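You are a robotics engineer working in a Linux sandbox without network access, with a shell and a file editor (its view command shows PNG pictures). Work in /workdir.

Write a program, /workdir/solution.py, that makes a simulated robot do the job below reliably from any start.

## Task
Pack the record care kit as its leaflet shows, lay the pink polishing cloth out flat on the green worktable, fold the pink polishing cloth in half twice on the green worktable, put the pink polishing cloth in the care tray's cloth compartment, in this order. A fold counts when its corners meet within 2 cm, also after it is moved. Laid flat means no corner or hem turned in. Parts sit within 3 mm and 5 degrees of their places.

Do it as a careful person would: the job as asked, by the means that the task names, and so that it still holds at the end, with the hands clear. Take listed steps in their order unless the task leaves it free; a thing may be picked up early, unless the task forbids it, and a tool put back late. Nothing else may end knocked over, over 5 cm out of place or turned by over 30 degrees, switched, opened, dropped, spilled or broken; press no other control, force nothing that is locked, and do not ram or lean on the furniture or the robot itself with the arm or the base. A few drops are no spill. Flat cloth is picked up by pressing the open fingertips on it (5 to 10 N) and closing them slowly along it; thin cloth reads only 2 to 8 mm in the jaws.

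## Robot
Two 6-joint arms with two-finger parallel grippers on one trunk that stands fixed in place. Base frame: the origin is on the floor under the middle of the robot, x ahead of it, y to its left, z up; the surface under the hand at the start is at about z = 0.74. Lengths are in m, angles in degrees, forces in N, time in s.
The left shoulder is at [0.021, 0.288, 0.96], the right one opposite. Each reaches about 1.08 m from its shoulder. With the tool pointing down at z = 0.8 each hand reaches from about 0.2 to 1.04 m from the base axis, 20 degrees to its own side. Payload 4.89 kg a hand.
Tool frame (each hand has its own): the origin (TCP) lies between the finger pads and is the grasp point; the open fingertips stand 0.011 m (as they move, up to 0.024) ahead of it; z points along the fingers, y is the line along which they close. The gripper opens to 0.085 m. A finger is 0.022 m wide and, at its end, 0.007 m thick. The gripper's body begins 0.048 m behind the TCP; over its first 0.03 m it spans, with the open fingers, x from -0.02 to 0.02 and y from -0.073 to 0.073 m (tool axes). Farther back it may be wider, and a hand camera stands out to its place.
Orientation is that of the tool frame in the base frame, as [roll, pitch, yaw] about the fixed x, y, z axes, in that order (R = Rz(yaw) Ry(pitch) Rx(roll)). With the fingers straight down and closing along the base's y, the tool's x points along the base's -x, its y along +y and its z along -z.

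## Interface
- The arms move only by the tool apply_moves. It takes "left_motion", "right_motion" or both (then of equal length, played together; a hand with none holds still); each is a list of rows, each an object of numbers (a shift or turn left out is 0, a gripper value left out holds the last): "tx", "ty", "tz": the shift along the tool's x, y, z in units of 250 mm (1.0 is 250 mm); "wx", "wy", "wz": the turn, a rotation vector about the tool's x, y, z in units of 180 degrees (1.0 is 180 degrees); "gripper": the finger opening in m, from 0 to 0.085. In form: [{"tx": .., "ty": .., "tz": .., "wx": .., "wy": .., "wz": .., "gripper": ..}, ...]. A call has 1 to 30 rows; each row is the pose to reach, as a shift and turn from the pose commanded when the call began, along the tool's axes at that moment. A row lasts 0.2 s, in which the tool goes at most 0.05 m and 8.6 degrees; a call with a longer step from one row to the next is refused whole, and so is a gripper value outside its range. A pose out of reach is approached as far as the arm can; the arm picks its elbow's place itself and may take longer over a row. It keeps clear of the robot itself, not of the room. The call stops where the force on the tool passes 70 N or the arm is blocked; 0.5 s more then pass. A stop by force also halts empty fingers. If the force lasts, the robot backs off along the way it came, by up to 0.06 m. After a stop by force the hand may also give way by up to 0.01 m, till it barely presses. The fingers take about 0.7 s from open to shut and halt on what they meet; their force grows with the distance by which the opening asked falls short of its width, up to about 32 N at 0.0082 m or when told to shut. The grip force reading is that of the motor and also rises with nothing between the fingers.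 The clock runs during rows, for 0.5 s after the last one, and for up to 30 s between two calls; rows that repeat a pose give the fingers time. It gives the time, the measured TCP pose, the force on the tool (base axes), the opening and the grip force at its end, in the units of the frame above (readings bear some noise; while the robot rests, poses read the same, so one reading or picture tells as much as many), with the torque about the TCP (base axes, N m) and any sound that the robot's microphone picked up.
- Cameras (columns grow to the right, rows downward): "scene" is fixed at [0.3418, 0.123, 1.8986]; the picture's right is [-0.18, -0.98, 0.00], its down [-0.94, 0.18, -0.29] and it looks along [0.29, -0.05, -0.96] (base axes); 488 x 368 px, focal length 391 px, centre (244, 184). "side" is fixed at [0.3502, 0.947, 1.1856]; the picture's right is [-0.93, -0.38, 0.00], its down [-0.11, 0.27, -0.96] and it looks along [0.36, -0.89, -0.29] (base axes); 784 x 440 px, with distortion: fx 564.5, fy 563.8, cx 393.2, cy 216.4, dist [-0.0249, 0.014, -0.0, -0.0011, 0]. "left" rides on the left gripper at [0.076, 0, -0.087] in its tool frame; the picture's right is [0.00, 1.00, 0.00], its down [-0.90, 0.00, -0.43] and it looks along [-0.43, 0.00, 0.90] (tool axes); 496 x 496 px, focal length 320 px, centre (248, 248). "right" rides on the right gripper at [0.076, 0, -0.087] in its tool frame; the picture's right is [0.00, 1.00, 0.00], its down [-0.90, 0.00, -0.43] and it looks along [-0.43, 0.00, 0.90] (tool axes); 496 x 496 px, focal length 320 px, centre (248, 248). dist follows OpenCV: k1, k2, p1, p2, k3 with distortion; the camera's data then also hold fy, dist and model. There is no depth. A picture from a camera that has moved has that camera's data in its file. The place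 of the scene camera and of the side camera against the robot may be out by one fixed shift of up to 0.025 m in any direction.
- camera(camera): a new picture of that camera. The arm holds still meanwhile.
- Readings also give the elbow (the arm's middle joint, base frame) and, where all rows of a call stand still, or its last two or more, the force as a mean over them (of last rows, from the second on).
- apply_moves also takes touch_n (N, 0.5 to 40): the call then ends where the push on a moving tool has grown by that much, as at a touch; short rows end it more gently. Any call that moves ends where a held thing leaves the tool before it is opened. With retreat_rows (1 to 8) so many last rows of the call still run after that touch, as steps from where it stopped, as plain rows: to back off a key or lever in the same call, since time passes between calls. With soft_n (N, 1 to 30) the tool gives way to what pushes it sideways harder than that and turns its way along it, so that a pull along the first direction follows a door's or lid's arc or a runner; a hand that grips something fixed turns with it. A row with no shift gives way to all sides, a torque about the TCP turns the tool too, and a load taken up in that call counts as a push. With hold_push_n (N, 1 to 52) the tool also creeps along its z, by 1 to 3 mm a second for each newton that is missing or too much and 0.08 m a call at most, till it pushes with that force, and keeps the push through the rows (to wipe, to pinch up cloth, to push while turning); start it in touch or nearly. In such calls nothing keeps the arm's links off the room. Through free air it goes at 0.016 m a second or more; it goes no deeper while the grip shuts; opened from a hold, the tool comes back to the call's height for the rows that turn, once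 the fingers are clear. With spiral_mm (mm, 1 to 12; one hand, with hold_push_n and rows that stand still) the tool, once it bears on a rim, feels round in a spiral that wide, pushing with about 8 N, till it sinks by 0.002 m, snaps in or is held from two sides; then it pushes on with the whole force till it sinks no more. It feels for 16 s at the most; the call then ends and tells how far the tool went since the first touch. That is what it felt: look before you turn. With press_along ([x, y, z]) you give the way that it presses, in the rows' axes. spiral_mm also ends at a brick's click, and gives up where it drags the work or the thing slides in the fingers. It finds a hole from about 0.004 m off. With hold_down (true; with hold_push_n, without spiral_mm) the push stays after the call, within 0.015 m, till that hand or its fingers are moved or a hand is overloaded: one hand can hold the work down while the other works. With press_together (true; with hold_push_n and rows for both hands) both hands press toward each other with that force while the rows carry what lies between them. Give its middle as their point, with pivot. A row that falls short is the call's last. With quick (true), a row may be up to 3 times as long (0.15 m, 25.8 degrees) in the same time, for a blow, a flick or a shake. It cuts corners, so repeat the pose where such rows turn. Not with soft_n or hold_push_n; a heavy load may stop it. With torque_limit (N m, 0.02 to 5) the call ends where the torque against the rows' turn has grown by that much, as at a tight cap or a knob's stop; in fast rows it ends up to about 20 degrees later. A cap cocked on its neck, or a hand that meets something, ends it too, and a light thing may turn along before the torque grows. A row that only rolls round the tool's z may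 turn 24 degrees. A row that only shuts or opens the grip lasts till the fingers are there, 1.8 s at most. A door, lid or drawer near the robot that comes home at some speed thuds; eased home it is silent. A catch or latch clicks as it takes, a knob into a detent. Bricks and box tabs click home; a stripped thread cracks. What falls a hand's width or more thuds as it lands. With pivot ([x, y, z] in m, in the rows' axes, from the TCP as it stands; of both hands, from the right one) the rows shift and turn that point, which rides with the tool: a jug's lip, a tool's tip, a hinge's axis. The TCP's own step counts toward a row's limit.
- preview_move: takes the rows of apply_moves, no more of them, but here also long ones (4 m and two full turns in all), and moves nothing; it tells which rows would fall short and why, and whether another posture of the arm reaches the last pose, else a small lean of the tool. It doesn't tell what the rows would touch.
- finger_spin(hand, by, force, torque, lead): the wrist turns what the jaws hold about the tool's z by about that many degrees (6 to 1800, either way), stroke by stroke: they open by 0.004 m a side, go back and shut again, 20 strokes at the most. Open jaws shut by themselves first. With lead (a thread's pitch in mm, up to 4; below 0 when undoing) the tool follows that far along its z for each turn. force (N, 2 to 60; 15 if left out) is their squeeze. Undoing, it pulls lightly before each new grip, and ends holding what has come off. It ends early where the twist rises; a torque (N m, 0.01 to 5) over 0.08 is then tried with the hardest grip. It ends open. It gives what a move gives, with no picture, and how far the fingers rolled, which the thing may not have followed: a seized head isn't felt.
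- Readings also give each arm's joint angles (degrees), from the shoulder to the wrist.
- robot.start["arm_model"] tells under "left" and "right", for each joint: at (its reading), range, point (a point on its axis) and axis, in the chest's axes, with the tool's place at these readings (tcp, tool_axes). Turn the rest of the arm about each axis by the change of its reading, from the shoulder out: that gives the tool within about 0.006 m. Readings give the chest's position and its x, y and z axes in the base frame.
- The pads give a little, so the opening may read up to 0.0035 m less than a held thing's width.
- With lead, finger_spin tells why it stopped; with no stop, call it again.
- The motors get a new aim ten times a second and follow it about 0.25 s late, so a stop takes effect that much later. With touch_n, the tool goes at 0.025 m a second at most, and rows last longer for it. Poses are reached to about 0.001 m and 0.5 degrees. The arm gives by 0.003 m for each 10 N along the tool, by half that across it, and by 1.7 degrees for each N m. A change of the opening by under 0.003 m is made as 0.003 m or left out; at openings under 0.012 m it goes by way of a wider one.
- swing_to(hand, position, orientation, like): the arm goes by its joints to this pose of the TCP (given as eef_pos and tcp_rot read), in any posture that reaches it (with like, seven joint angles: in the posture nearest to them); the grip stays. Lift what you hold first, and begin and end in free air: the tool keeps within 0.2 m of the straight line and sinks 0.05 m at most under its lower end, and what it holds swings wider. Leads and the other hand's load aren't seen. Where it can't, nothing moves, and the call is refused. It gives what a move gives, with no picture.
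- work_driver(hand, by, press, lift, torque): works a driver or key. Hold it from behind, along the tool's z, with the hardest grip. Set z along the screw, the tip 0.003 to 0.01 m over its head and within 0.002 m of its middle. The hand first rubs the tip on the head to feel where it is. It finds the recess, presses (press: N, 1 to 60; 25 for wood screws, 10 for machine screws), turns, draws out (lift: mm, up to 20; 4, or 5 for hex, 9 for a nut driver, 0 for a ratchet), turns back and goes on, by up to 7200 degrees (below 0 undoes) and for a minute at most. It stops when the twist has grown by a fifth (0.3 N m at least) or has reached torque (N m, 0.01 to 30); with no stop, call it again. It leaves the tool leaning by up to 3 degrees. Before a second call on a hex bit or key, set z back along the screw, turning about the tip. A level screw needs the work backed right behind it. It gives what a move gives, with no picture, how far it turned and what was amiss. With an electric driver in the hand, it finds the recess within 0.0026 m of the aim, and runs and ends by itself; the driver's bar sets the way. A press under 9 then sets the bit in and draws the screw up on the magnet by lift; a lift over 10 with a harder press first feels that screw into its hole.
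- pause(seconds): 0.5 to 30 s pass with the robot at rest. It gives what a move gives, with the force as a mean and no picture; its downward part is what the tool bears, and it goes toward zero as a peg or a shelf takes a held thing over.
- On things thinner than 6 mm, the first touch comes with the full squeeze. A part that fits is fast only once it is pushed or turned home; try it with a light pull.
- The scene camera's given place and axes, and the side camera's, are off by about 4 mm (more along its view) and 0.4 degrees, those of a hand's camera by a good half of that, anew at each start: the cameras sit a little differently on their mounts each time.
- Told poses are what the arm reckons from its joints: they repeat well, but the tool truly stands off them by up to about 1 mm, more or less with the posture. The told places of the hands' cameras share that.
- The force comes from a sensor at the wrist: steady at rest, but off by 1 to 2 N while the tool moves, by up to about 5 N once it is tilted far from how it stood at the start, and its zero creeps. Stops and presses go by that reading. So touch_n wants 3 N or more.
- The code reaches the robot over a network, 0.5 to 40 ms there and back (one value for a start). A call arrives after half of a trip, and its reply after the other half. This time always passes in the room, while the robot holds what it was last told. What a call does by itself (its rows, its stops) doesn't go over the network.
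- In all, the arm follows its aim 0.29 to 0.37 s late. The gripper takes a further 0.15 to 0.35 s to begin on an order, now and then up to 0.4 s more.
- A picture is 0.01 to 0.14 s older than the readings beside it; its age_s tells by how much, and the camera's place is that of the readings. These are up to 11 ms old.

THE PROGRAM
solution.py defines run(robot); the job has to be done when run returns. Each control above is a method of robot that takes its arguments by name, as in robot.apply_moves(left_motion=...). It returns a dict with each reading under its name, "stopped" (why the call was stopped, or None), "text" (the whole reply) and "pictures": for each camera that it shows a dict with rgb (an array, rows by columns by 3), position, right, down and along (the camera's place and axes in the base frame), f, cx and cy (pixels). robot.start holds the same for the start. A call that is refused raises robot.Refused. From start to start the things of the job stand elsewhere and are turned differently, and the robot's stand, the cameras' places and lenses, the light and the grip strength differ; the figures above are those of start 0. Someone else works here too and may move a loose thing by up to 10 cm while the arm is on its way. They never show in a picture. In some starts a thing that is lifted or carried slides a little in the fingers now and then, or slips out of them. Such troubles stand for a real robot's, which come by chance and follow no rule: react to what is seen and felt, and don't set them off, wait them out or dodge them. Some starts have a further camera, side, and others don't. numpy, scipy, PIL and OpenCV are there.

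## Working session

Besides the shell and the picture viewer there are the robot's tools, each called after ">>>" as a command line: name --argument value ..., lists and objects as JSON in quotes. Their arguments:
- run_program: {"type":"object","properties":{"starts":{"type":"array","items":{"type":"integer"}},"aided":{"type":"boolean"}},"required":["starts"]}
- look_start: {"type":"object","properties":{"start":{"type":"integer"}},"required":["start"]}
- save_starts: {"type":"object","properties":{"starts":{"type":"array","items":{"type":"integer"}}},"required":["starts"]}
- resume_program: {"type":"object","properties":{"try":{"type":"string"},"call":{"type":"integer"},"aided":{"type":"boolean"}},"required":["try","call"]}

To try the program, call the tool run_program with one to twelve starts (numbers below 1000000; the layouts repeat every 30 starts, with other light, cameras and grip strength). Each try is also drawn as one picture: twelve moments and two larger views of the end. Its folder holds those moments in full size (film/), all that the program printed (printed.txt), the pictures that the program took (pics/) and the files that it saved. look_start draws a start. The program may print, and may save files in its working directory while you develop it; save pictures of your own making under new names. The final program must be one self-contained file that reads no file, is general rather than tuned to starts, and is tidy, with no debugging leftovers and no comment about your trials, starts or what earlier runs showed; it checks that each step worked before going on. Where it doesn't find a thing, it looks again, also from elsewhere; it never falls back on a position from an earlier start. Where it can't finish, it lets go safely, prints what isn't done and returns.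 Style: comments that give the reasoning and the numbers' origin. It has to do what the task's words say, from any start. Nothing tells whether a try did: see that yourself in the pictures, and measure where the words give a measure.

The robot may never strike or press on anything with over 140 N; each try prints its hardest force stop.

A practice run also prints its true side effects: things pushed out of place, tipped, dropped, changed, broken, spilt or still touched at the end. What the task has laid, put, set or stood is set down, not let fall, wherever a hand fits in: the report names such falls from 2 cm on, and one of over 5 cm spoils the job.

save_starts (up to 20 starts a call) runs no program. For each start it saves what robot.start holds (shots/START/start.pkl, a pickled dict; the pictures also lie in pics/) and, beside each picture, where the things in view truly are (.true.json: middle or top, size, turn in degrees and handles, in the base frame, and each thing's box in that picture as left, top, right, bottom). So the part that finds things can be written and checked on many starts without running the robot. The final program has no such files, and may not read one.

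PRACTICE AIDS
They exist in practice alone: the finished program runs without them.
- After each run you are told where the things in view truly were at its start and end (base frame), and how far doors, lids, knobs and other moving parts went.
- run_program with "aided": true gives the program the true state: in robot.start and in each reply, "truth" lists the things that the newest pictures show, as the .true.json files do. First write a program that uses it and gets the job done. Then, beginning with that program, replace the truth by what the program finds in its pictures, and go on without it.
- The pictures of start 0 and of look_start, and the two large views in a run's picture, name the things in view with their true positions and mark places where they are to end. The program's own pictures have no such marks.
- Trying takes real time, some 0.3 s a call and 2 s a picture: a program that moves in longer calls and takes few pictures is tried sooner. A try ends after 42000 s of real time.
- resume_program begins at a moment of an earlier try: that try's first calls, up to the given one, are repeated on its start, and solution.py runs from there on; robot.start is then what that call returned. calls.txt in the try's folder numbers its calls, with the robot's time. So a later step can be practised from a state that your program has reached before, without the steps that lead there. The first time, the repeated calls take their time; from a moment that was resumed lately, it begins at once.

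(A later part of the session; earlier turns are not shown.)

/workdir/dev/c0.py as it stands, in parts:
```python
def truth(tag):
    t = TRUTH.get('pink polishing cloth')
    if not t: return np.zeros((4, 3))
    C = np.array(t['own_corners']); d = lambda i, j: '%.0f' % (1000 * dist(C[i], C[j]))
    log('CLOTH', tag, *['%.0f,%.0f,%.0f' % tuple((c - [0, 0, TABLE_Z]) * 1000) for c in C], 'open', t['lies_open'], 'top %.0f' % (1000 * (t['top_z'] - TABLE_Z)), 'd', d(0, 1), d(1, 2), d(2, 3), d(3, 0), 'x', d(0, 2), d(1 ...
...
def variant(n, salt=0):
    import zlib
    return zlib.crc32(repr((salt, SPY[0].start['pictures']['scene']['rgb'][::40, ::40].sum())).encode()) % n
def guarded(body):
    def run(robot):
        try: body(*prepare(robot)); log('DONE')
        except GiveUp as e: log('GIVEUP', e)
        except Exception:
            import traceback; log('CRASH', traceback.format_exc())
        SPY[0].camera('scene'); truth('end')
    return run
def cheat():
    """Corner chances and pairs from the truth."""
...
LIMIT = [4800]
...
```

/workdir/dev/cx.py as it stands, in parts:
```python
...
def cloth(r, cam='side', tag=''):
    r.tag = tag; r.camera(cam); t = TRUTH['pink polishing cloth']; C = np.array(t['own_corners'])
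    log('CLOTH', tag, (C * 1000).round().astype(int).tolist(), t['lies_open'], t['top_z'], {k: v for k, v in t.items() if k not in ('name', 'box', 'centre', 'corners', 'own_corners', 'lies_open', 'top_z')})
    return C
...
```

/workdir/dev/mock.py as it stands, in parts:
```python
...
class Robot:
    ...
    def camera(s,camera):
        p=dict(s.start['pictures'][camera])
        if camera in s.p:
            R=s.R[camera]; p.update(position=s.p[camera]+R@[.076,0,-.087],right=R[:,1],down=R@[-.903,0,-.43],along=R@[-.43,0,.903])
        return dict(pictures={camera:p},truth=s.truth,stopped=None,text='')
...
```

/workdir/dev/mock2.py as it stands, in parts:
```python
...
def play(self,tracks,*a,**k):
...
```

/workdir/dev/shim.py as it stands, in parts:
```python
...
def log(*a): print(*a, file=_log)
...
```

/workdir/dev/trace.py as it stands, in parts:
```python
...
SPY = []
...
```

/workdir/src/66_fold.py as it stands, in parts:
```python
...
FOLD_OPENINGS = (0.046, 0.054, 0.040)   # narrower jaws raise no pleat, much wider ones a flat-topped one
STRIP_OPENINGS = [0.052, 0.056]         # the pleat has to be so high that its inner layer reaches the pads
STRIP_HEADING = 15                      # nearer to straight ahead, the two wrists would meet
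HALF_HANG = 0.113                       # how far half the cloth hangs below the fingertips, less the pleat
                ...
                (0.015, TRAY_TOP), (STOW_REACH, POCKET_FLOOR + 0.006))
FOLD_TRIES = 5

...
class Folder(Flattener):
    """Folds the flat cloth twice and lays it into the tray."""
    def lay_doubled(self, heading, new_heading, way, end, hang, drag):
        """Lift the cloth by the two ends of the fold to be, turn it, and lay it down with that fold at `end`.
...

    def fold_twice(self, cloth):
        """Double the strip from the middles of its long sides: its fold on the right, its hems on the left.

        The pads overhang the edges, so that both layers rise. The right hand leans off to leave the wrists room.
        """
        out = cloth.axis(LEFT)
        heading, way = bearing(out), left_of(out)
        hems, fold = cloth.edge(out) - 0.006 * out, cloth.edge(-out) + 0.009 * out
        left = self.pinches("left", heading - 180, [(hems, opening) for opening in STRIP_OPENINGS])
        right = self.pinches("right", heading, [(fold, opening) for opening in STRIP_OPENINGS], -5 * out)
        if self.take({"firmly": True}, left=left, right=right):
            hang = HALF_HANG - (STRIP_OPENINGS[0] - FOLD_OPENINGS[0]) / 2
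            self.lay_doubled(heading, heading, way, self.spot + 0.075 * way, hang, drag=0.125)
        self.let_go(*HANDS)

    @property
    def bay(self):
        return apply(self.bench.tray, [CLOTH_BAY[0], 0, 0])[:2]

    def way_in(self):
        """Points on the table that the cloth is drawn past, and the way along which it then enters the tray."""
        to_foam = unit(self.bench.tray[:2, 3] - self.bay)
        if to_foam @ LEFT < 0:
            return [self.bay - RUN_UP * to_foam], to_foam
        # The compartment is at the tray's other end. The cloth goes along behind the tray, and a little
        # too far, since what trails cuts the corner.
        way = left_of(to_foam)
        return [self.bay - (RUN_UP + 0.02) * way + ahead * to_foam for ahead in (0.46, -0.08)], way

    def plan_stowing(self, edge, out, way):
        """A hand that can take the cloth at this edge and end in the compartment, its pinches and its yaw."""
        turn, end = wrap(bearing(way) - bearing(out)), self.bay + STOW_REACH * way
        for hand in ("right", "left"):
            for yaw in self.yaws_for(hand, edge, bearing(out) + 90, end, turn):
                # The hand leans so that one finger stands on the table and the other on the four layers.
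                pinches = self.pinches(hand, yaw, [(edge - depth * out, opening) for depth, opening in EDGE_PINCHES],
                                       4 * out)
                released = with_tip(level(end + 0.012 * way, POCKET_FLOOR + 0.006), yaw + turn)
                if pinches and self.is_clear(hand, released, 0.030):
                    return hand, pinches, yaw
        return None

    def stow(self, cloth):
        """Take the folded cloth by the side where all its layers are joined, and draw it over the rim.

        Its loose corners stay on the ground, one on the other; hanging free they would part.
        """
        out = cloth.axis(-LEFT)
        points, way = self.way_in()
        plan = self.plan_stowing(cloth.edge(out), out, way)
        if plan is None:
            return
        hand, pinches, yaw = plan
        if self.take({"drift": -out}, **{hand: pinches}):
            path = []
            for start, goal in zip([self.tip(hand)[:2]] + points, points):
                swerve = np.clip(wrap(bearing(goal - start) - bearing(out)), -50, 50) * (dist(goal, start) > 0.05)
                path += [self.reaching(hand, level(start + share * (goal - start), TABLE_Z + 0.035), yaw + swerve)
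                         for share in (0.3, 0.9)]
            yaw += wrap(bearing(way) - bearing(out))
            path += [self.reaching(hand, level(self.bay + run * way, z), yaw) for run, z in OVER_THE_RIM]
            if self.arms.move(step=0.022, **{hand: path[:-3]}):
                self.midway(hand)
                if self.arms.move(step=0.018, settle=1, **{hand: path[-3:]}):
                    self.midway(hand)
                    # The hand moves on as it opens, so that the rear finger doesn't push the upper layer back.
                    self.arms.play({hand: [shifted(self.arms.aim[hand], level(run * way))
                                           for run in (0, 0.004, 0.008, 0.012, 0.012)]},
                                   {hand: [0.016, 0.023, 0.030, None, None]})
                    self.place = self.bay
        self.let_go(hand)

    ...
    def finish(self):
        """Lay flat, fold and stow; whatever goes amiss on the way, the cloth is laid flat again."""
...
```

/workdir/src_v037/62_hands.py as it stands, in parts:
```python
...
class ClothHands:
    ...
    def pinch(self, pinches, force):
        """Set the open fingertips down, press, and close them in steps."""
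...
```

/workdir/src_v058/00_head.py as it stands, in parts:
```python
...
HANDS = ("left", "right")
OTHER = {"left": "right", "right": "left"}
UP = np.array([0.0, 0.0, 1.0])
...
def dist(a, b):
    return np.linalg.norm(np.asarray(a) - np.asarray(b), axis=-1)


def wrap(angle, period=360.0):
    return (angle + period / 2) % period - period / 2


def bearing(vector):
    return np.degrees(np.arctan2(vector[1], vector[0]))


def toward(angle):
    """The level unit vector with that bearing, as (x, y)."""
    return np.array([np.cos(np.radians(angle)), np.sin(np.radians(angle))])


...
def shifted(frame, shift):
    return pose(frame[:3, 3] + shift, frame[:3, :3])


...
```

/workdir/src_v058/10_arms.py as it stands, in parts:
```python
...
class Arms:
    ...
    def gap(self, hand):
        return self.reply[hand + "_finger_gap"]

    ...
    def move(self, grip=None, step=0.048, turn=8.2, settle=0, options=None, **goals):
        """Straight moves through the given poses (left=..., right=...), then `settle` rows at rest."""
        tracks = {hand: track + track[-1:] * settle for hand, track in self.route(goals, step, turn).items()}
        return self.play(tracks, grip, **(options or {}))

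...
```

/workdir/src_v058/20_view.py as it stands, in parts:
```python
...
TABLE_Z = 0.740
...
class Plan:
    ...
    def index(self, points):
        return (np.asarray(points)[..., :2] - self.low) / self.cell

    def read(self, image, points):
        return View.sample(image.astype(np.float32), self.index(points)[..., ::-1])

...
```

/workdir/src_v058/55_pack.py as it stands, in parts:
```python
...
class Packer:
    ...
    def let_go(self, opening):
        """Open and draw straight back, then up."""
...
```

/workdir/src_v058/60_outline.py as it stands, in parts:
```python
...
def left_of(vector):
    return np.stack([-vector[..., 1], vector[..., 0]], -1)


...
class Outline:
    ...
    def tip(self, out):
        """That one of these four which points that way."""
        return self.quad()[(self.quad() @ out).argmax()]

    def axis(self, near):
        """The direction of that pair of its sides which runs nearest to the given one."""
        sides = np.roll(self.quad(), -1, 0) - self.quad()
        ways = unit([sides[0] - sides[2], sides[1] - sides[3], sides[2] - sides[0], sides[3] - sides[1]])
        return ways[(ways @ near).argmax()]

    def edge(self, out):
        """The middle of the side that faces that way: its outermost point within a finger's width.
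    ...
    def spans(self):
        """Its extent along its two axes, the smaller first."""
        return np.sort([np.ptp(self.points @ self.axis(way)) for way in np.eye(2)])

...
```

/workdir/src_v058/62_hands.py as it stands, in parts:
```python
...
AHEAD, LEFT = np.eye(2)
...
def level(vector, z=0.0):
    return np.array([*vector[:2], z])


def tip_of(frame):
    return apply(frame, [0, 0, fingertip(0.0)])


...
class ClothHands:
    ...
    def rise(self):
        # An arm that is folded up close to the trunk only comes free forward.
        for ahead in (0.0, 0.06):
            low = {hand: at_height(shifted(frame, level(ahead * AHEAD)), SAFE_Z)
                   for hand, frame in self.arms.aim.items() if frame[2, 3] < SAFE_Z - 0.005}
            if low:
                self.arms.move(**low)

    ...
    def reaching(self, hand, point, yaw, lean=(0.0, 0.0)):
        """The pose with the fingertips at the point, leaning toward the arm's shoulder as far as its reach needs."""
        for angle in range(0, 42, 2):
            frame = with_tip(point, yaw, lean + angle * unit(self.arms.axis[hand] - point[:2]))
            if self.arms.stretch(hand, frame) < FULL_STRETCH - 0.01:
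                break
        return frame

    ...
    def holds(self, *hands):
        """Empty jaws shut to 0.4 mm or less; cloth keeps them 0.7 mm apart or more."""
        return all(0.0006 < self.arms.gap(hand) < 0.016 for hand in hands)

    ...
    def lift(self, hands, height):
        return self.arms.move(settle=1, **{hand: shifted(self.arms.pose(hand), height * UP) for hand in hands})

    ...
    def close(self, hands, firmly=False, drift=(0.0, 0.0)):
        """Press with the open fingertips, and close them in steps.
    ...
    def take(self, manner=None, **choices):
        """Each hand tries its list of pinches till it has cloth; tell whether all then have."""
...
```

View /tmp/m.png

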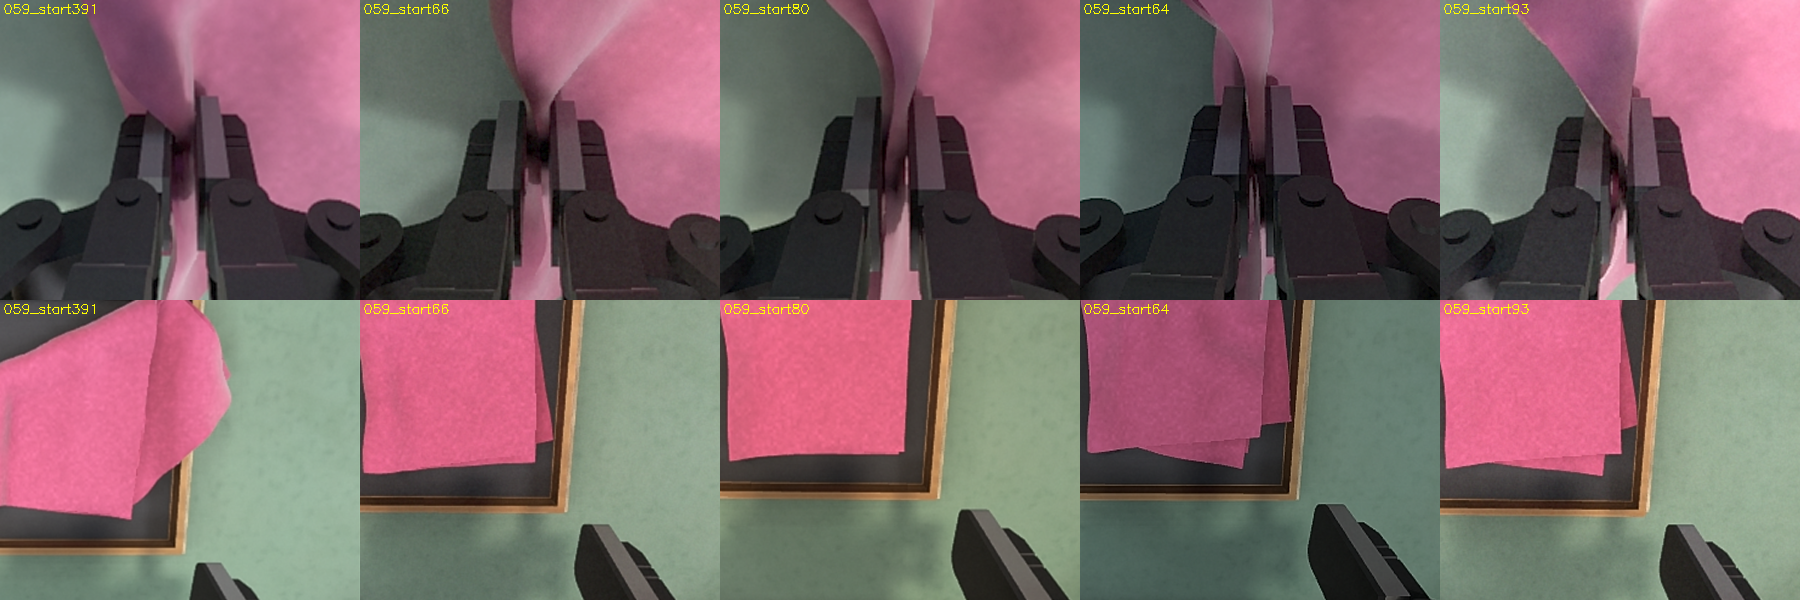

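```bash
cd /workdir && for s in 136 272 337 95 98; do echo == $s; grep -E "^> (smooth|spread|pull|draw)|OUT|SPOT" runs/059_start$s/log.txt | sed 's/OUT sides//; s/True.*//' | cut -c1-90 | tr '\n' ';' | cut -c1-900; echo; grep -o "real [0-9]*/[0-9]*" runs/059_start$s/log.txt | tail -1; grep -B1 -m1 "^> lay_flat" runs/059_start$s/log.txt | head -1 | cut -c1-50;  grep -B3 -m1 "^SPOT" runs/059_start$s/log.txt | grep -o "real [0-9]*/[0-9]*" | tail -1; done
```

```text
== 136
SPOT [0.625 0.2  ] 1.03 [0.77, -0.18, 0.74];   [178.  42. 208. 104.] span [142. 219.] area 0.276  ;> pull ([0.839 0.337],[-0.941 -0.339],180,0,0);> draw left,35.86,False;   [144. 237. 189. 244.] span [196. 252.] area 0.632  ;> smooth [0. 1.],0.06691;   [144. 251. 190. 252.] span [202. 266.] area 0.679  ;> spread {left,right},{left,right},[1. 0.];   [143. 251. 190. 246.] span [201. 261.] area 0.655  ;> spread {left,right},{left,right},[1. 0.];   [222. 236. 237. 248.] span [252. 264.] area 0.872  ;

real 4/1384
VAR 0.05
real 5/337
== 272
SPOT [0.62  0.245] 1.03 [0.77, -0.13, 0.74];   [157. 150.  84. 194.] span [178. 231.] area 0.296  ;> pull ([0.718 0.407],[-0.636  0.772],104.3,0.4483,0.634);> draw left,51.8,False;   [249. 186. 254. 248.] span [248. 264.] area 0.819  ;> spread {left,right},{left,right},[1. 0.];> draw right,136.4;   [112. 180. 106. 117.] span [141. 192.] area 0.257  ;> pull ([0.501 0.165],[-0.414 -0.91 ],32.9,0.7622,0.244);> draw left,45,;   [ 66. 257.   9. 290.] span [188. 289.] area 0.386  ;> spread {left,right},{left,right},[1. 0.];   [250. 247. 249. 114.] span [250. 254.] area 0.766  ;> smooth [0. 1.],0.05163;   [254. 255. 254. 184.] span [254. 277.] area 0.858  ;

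real 3/1454
VAR 0.052
real 4/195
== 337
SPOT [0.58 0.3 ] 0.9749999999999999 [0.72, -0.08, 0.74];   [179. 183. 133.  92.] span [189. 201.] area 0.273  ;> pull ([0.76  0.377],[-0.996 -0.093],104.1,0.4111,0.55);> draw left,30.87,False;   [184. 244. 253. 251.] span [253. 260.] area 0.807  ;> smooth [0. 1.],0.03163;   [185. 256. 251. 252.] span [252. 272.] area 0.837  ;> spread {left,right},{left,right},[1. 0.];> draw left,45.1;   [ 51. 270.  36. 280.] span [113. 284.] area 0.286  ;> pull ([0.644 0.366],[-0.485  0.874],49.15,0.6874,0.012);> draw left,43.61,False;   [135. 137. 120. 103.] span [151. 188.] area 0.260  ;> pull ([0.475 0.253],[-0.906  0.424],93.78,0.6156,0.092);> draw left,45,;   [185. 180.  69. 220.] span [195. 215.] area 0.423  ;> spread {left,right},{left,right},[-1. -0.];> draw right,44.92;   [ 69. 264.  25. 263.] span [131. 293.] area 0.353  ;

real 5/1589
VAR 0.054
real 4/185
== 95
SPOT [0.58  0.245] 0.8800000000000001 [0.62, -0.13, 0.74];   [202. 160. 157.  91.] span [195. 210.] area 0.315  ;> pull ([0.551 0.339],[-1.     0.009],95.2,0.7094,0);> draw left,68.79,False;   [249. 227. 225. 242.] span [259. 262.] area 0.879  ;> spread {left,right},{left,right},[1. 0.];   [220. 221. 249. 247.] span [251. 262.] area 0.881  ;> spread {left,right},{left,right},[-1. -0.];   [239. 234. 251. 255.] span [252. 258.] area 0.923  ;> smooth [-1. -0.];   [250. 246. 256. 253.] span [256. 257.] area 0.984 FLAT ;

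real 8/1407
VAR 0.054
real 5/277
== 98
SPOT [0.58 0.2 ] 0.8800000000000001 [0.62, -0.18, 0.74];   [172. 131. 104. 191.] span [174. 222.] area 0.314  ;> pull ([0.585 0.336],[-0.888  0.46 ],100.3,0.7323,0.671);> draw left,65.17,False;   [204. 155. 237. 234.] span [235. 262.] area 0.638  ;> spread {left,right},{left,right},[1. 0.];   [227. 130. 247. 239.] span [238. 263.] area 0.667  ;> spread {left,right},{left,right},[1. 0.];   [244. 239. 250. 246.] span [253. 258.] area 0.913  ;> smooth [1. 0.];   [241. 252. 250. 248.] span [259. 264.] area 0.948  ;> spread {left,right},{left,right},[-1. -0.];   [257. 242. 248. 250.] span [255. 260.] area 0.966  ;

real 3/1546
VAR 0.054
real 3/274
```

```bash
cd /workdir && cp -r src src_v059 && grep -n "WRIST_RANGE =" src/*.py && python - <<'E'
p='src/66_fold.py'; s=open(p).read()
a=s.index('    def fold_twice'); b=s.index('    @property')
s=s[:a]+'''    def bite_again(self, hand, pinch):
        """Set the pleat down, open astride it and gather as much again, while the other hand keeps its hold."""
        self.lift(HANDS, -0.007)
        self.arms.play({hand: [self.arms.aim[hand]] * 4}, {hand: pinch.opening})
        self.arms.play({hand: [shifted(pinch.frame, 0.003 * UP)] * 2})
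        self.close([hand], firmly=True)
        self.lift([OTHER[hand]], 0.007)

    def fold_twice(self, cloth):
        """Double the strip from the middles of its long sides: its fold on the right, its hems on the left.

        The pads overhang the edges, so that both layers rise. The right hand leans off to leave the wrists room.
        """
        out = cloth.axis(LEFT)
        heading, way = bearing(out), left_of(out)
        hems, fold = cloth.edge(out) - 0.006 * out, cloth.edge(-out) + 0.009 * out
        left = self.pinches("left", heading - 180, [(hems, opening) for opening in STRIP_OPENINGS])
        right = self.pinches("right", heading, [(fold, opening) for opening in STRIP_OPENINGS], -5 * out)
        if self.take({"firmly": True}, left=left, right=right):
            # At the hems nothing ties the lower layer to the upper one, and a low pleat of it can spring out.
            if self.arms.gap("left") < TWO_PLEATS:
                self.bite_again("left", left[-1])
            if self.holds(*HANDS):
                self.lay_doubled(heading, heading, way, self.spot + 0.075 * way, HALF_HANG, drag=0.125)
        self.let_go(*HANDS)

'''+s[b:]
a=s.index('    def stow(self'); b=s.index('            if self.arms.move(step=0.022')
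s=s[:a]+'''    def stow(self, cloth):
        """Take the folded cloth by its second fold, which wraps all its layers, and draw it over the rim.

        Its loose corners stay on the ground, one on the other; hanging free they would part.
        """
        out = cloth.axis(-AHEAD)
        points, way = self.way_in()
        plan = self.plan_stowing(cloth.edge(out), out, way)
        if plan is None:
            return
        hand, pinches, yaw = plan
        if self.take({"drift": -out}, **{hand: pinches}):
            held = self.tip(hand)[:2]
            legs = list(zip([held] + points, points))
            turns = [np.clip(wrap(bearing(goal - start) - bearing(out)), -60, 120) for start, goal in legs]
            # It is first turned on the spot, so that it is never pushed.
            radius = dist(held, cloth.middle)
            path = [self.reaching(hand, level(held + radius * (toward(bearing(out) + turn) - out), TABLE_Z + 0.02), yaw + turn)
                    for turn in np.linspace(0, turns[0], 5)[1:]]
            legs[0] = tip_of(path[-1])[:2], points[0]
            path += [self.reaching(hand, level(start + share * (goal - start), TABLE_Z + 0.035), yaw + turn)
                     for (start, goal), turn in zip(legs, turns) for share in (0.3, 0.7)]
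            yaw += wrap(bearing(way) - bearing(out))
            path += [self.reaching(hand, level(self.bay + run * way, z), yaw) for run, z in OVER_THE_RIM]
'''+s[b:]
s=s.replace("4 * out)\n                released","5 * out)\n                released")
s=s.replace('STRIP_OPENINGS = [0.052, 0.056] ','STRIP_OPENINGS = [0.047, 0.050] ').replace('FOLD_TRIES = 5','TWO_PLEATS = 0.00305\nFOLD_TRIES = 5')
s=s.replace("ahead * to_foam for ahead in (0.46, -0.08)]","ahead * to_foam for ahead in (0.46, -0.24)]")
open(p,'w').write(s)
E
cat > dev/c6.py <<'E'
LIMIT[0] = 1400
cheat()
def side(): SPY[0].camera('side' if 'side' in SPY[0].start.get('pictures', {'side': 1}) else 'scene')
_ft = Folder.fold_twice
def ft(self, *a):
    _ft(self, *a); LIMIT[0] = 0
Folder.fold_twice = ft
def midway(self, hand):
    side(); truth('laid'); log('  GAPS', (1000 * (self.tip(hand) - TABLE_Z * UP)).round(), '%.1f' % (1000 * self.arms.gap(hand)))
Folder.midway = midway
_lf = lies_folded
def lies_folded(cloth, length):
    return _lf(cloth, length) or (length < 0.2 and cloth.spans().max() < 0.16)
def body(r, f):
    global EDGE_PINCHES, STOW_REACH, OVER_THE_RIM
    if variant(2, 1):
        EDGE_PINCHES, STOW_REACH = ((0.006, 0.040), (0.012, 0.050)), 0.043
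        OVER_THE_RIM = OVER_THE_RIM[:-1] + ((STOW_REACH, OVER_THE_RIM[-1][1]),)
    log('VAR', EDGE_PINCHES[0])
    f.survey = lambda: None
    f.finish()
run = guarded(body)
E
dev/build.sh dev/c0.py dev/c6.py && (for n in 2 6 12 28; do timeout 200 python dev/mock2.py $n >/dev/null 2>&1; echo "== $n"; grep -A14 "^> stow" /tmp/mock/log.txt | grep "apply" | tail -3 | cut -c1-170; grep -E "CRASH|GIVEUP|DONE|Error" /tmp/mock/log.txt; done;  grep -A16 "^> fold_twice" /tmp/mock/log.txt | tail -9 | cut -c1-200)
```

```text
src/10_arms.py:9:WRIST_RANGE = 168.0                 # the last joint has +-175 degrees
== 2
GIVEUP the cloth could not be laid flat
== 6
 [141] apply 2  real 0/1 t 190.4  ('r', [0.5249, 0.1879, 0.7764], [175.0, 0.0, 105.4], [0, 0, 0.0], 0.0016) 
 [143] apply 22  real 0/1 t 195.3  ('r', [0.5271, 0.0221, 0.8261], [-180.0, -0.0, -180.0], [0, 0, 0.0], 0.0016) 
 [145] apply 10  real 0/1 t 197.8  ('r', [0.5271, -0.114, 0.7851], [-180.0, -0.0, -180.0], [0, 0, 0.0], 0.0016) 
DONE
== 12
GIVEUP the cloth could not be laid flat
== 28
 [141] apply 30  real 0/1 t 191.9  ('r', [0.7674, 0.0086, 0.7988], [180.0, -0.0, -146.0], [0, 0, 0.0], 0.0016) 
 [142] apply 30  real 0/1 t 198.4  ('r', [0.7796, -0.4607, 0.8115], [-180.0, -0.0, 120.7], [0, 0, 0.0], 0.0016) 
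 [143] apply 7  real 0/1 t 200.3  ('r', [0.7155, -0.4475, 0.8259], [-180.0, -0.0, 88.0], [0, 0, 0.0], 0.0016) 
DONE
 [106] apply 4  real 0/1 t 141.5  ('l', [0.5622, 0.3157, 0.7643], [-180.0, 0.0, 105.0], [0, 0, 0.0], 0.047) ('r', [0.592, 0.2041, 0.7652], [-180.0, 5.0, -75.0], [0, 0, 0.0], 0.047) 
HD 0.011
 [107] apply 3  real 0/1 t 142.6  ('l', [0.5622, 0.3157, 0.7578], [-180.0, 0.0, 105.0], [0, 0, 0.0], 0.047) ('r', [0.592, 0.2041, 0.7587], [-180.0, 5.0, -75.0], [0, 0, 0.0], 0.047) 
HD 0.011
 [108] apply 3  real 0/1 t 143.7  ('l', [0.5622, 0.3157, 0.7514], [-180.0, 0.0, 105.0], [0, 0, 0.0], 0.047) ('r', [0.592, 0.2041, 0.7523], [-180.0, 5.0, -75.0], [0, 0, 0.0], 0.047) 
HD 0.011
 [109] apply 3  real 0/1 t 144.8  ('l', [0.5622, 0.3157, 0.7449], [-180.0, 0.0, 105.0], [0, 0, 0.0], 0.047) ('r', [0.592, 0.2041, 0.7458], [-180.0, 5.0, -75.0], [0, 0, 0.0], 0.047) 
HD 0.011
 [110] apply 11  real 0/1 t 147.5  ('l', [0.5622, 0.3157, 0.7467], [-180.0, 0.0, 105.0], [0, 0, 0.0], 0.0016) ('r', [0.592, 0.2041, 0.7476], [-180.0, 5.0, -75.0], [0, 0, 0.0], 0.0016) 
```

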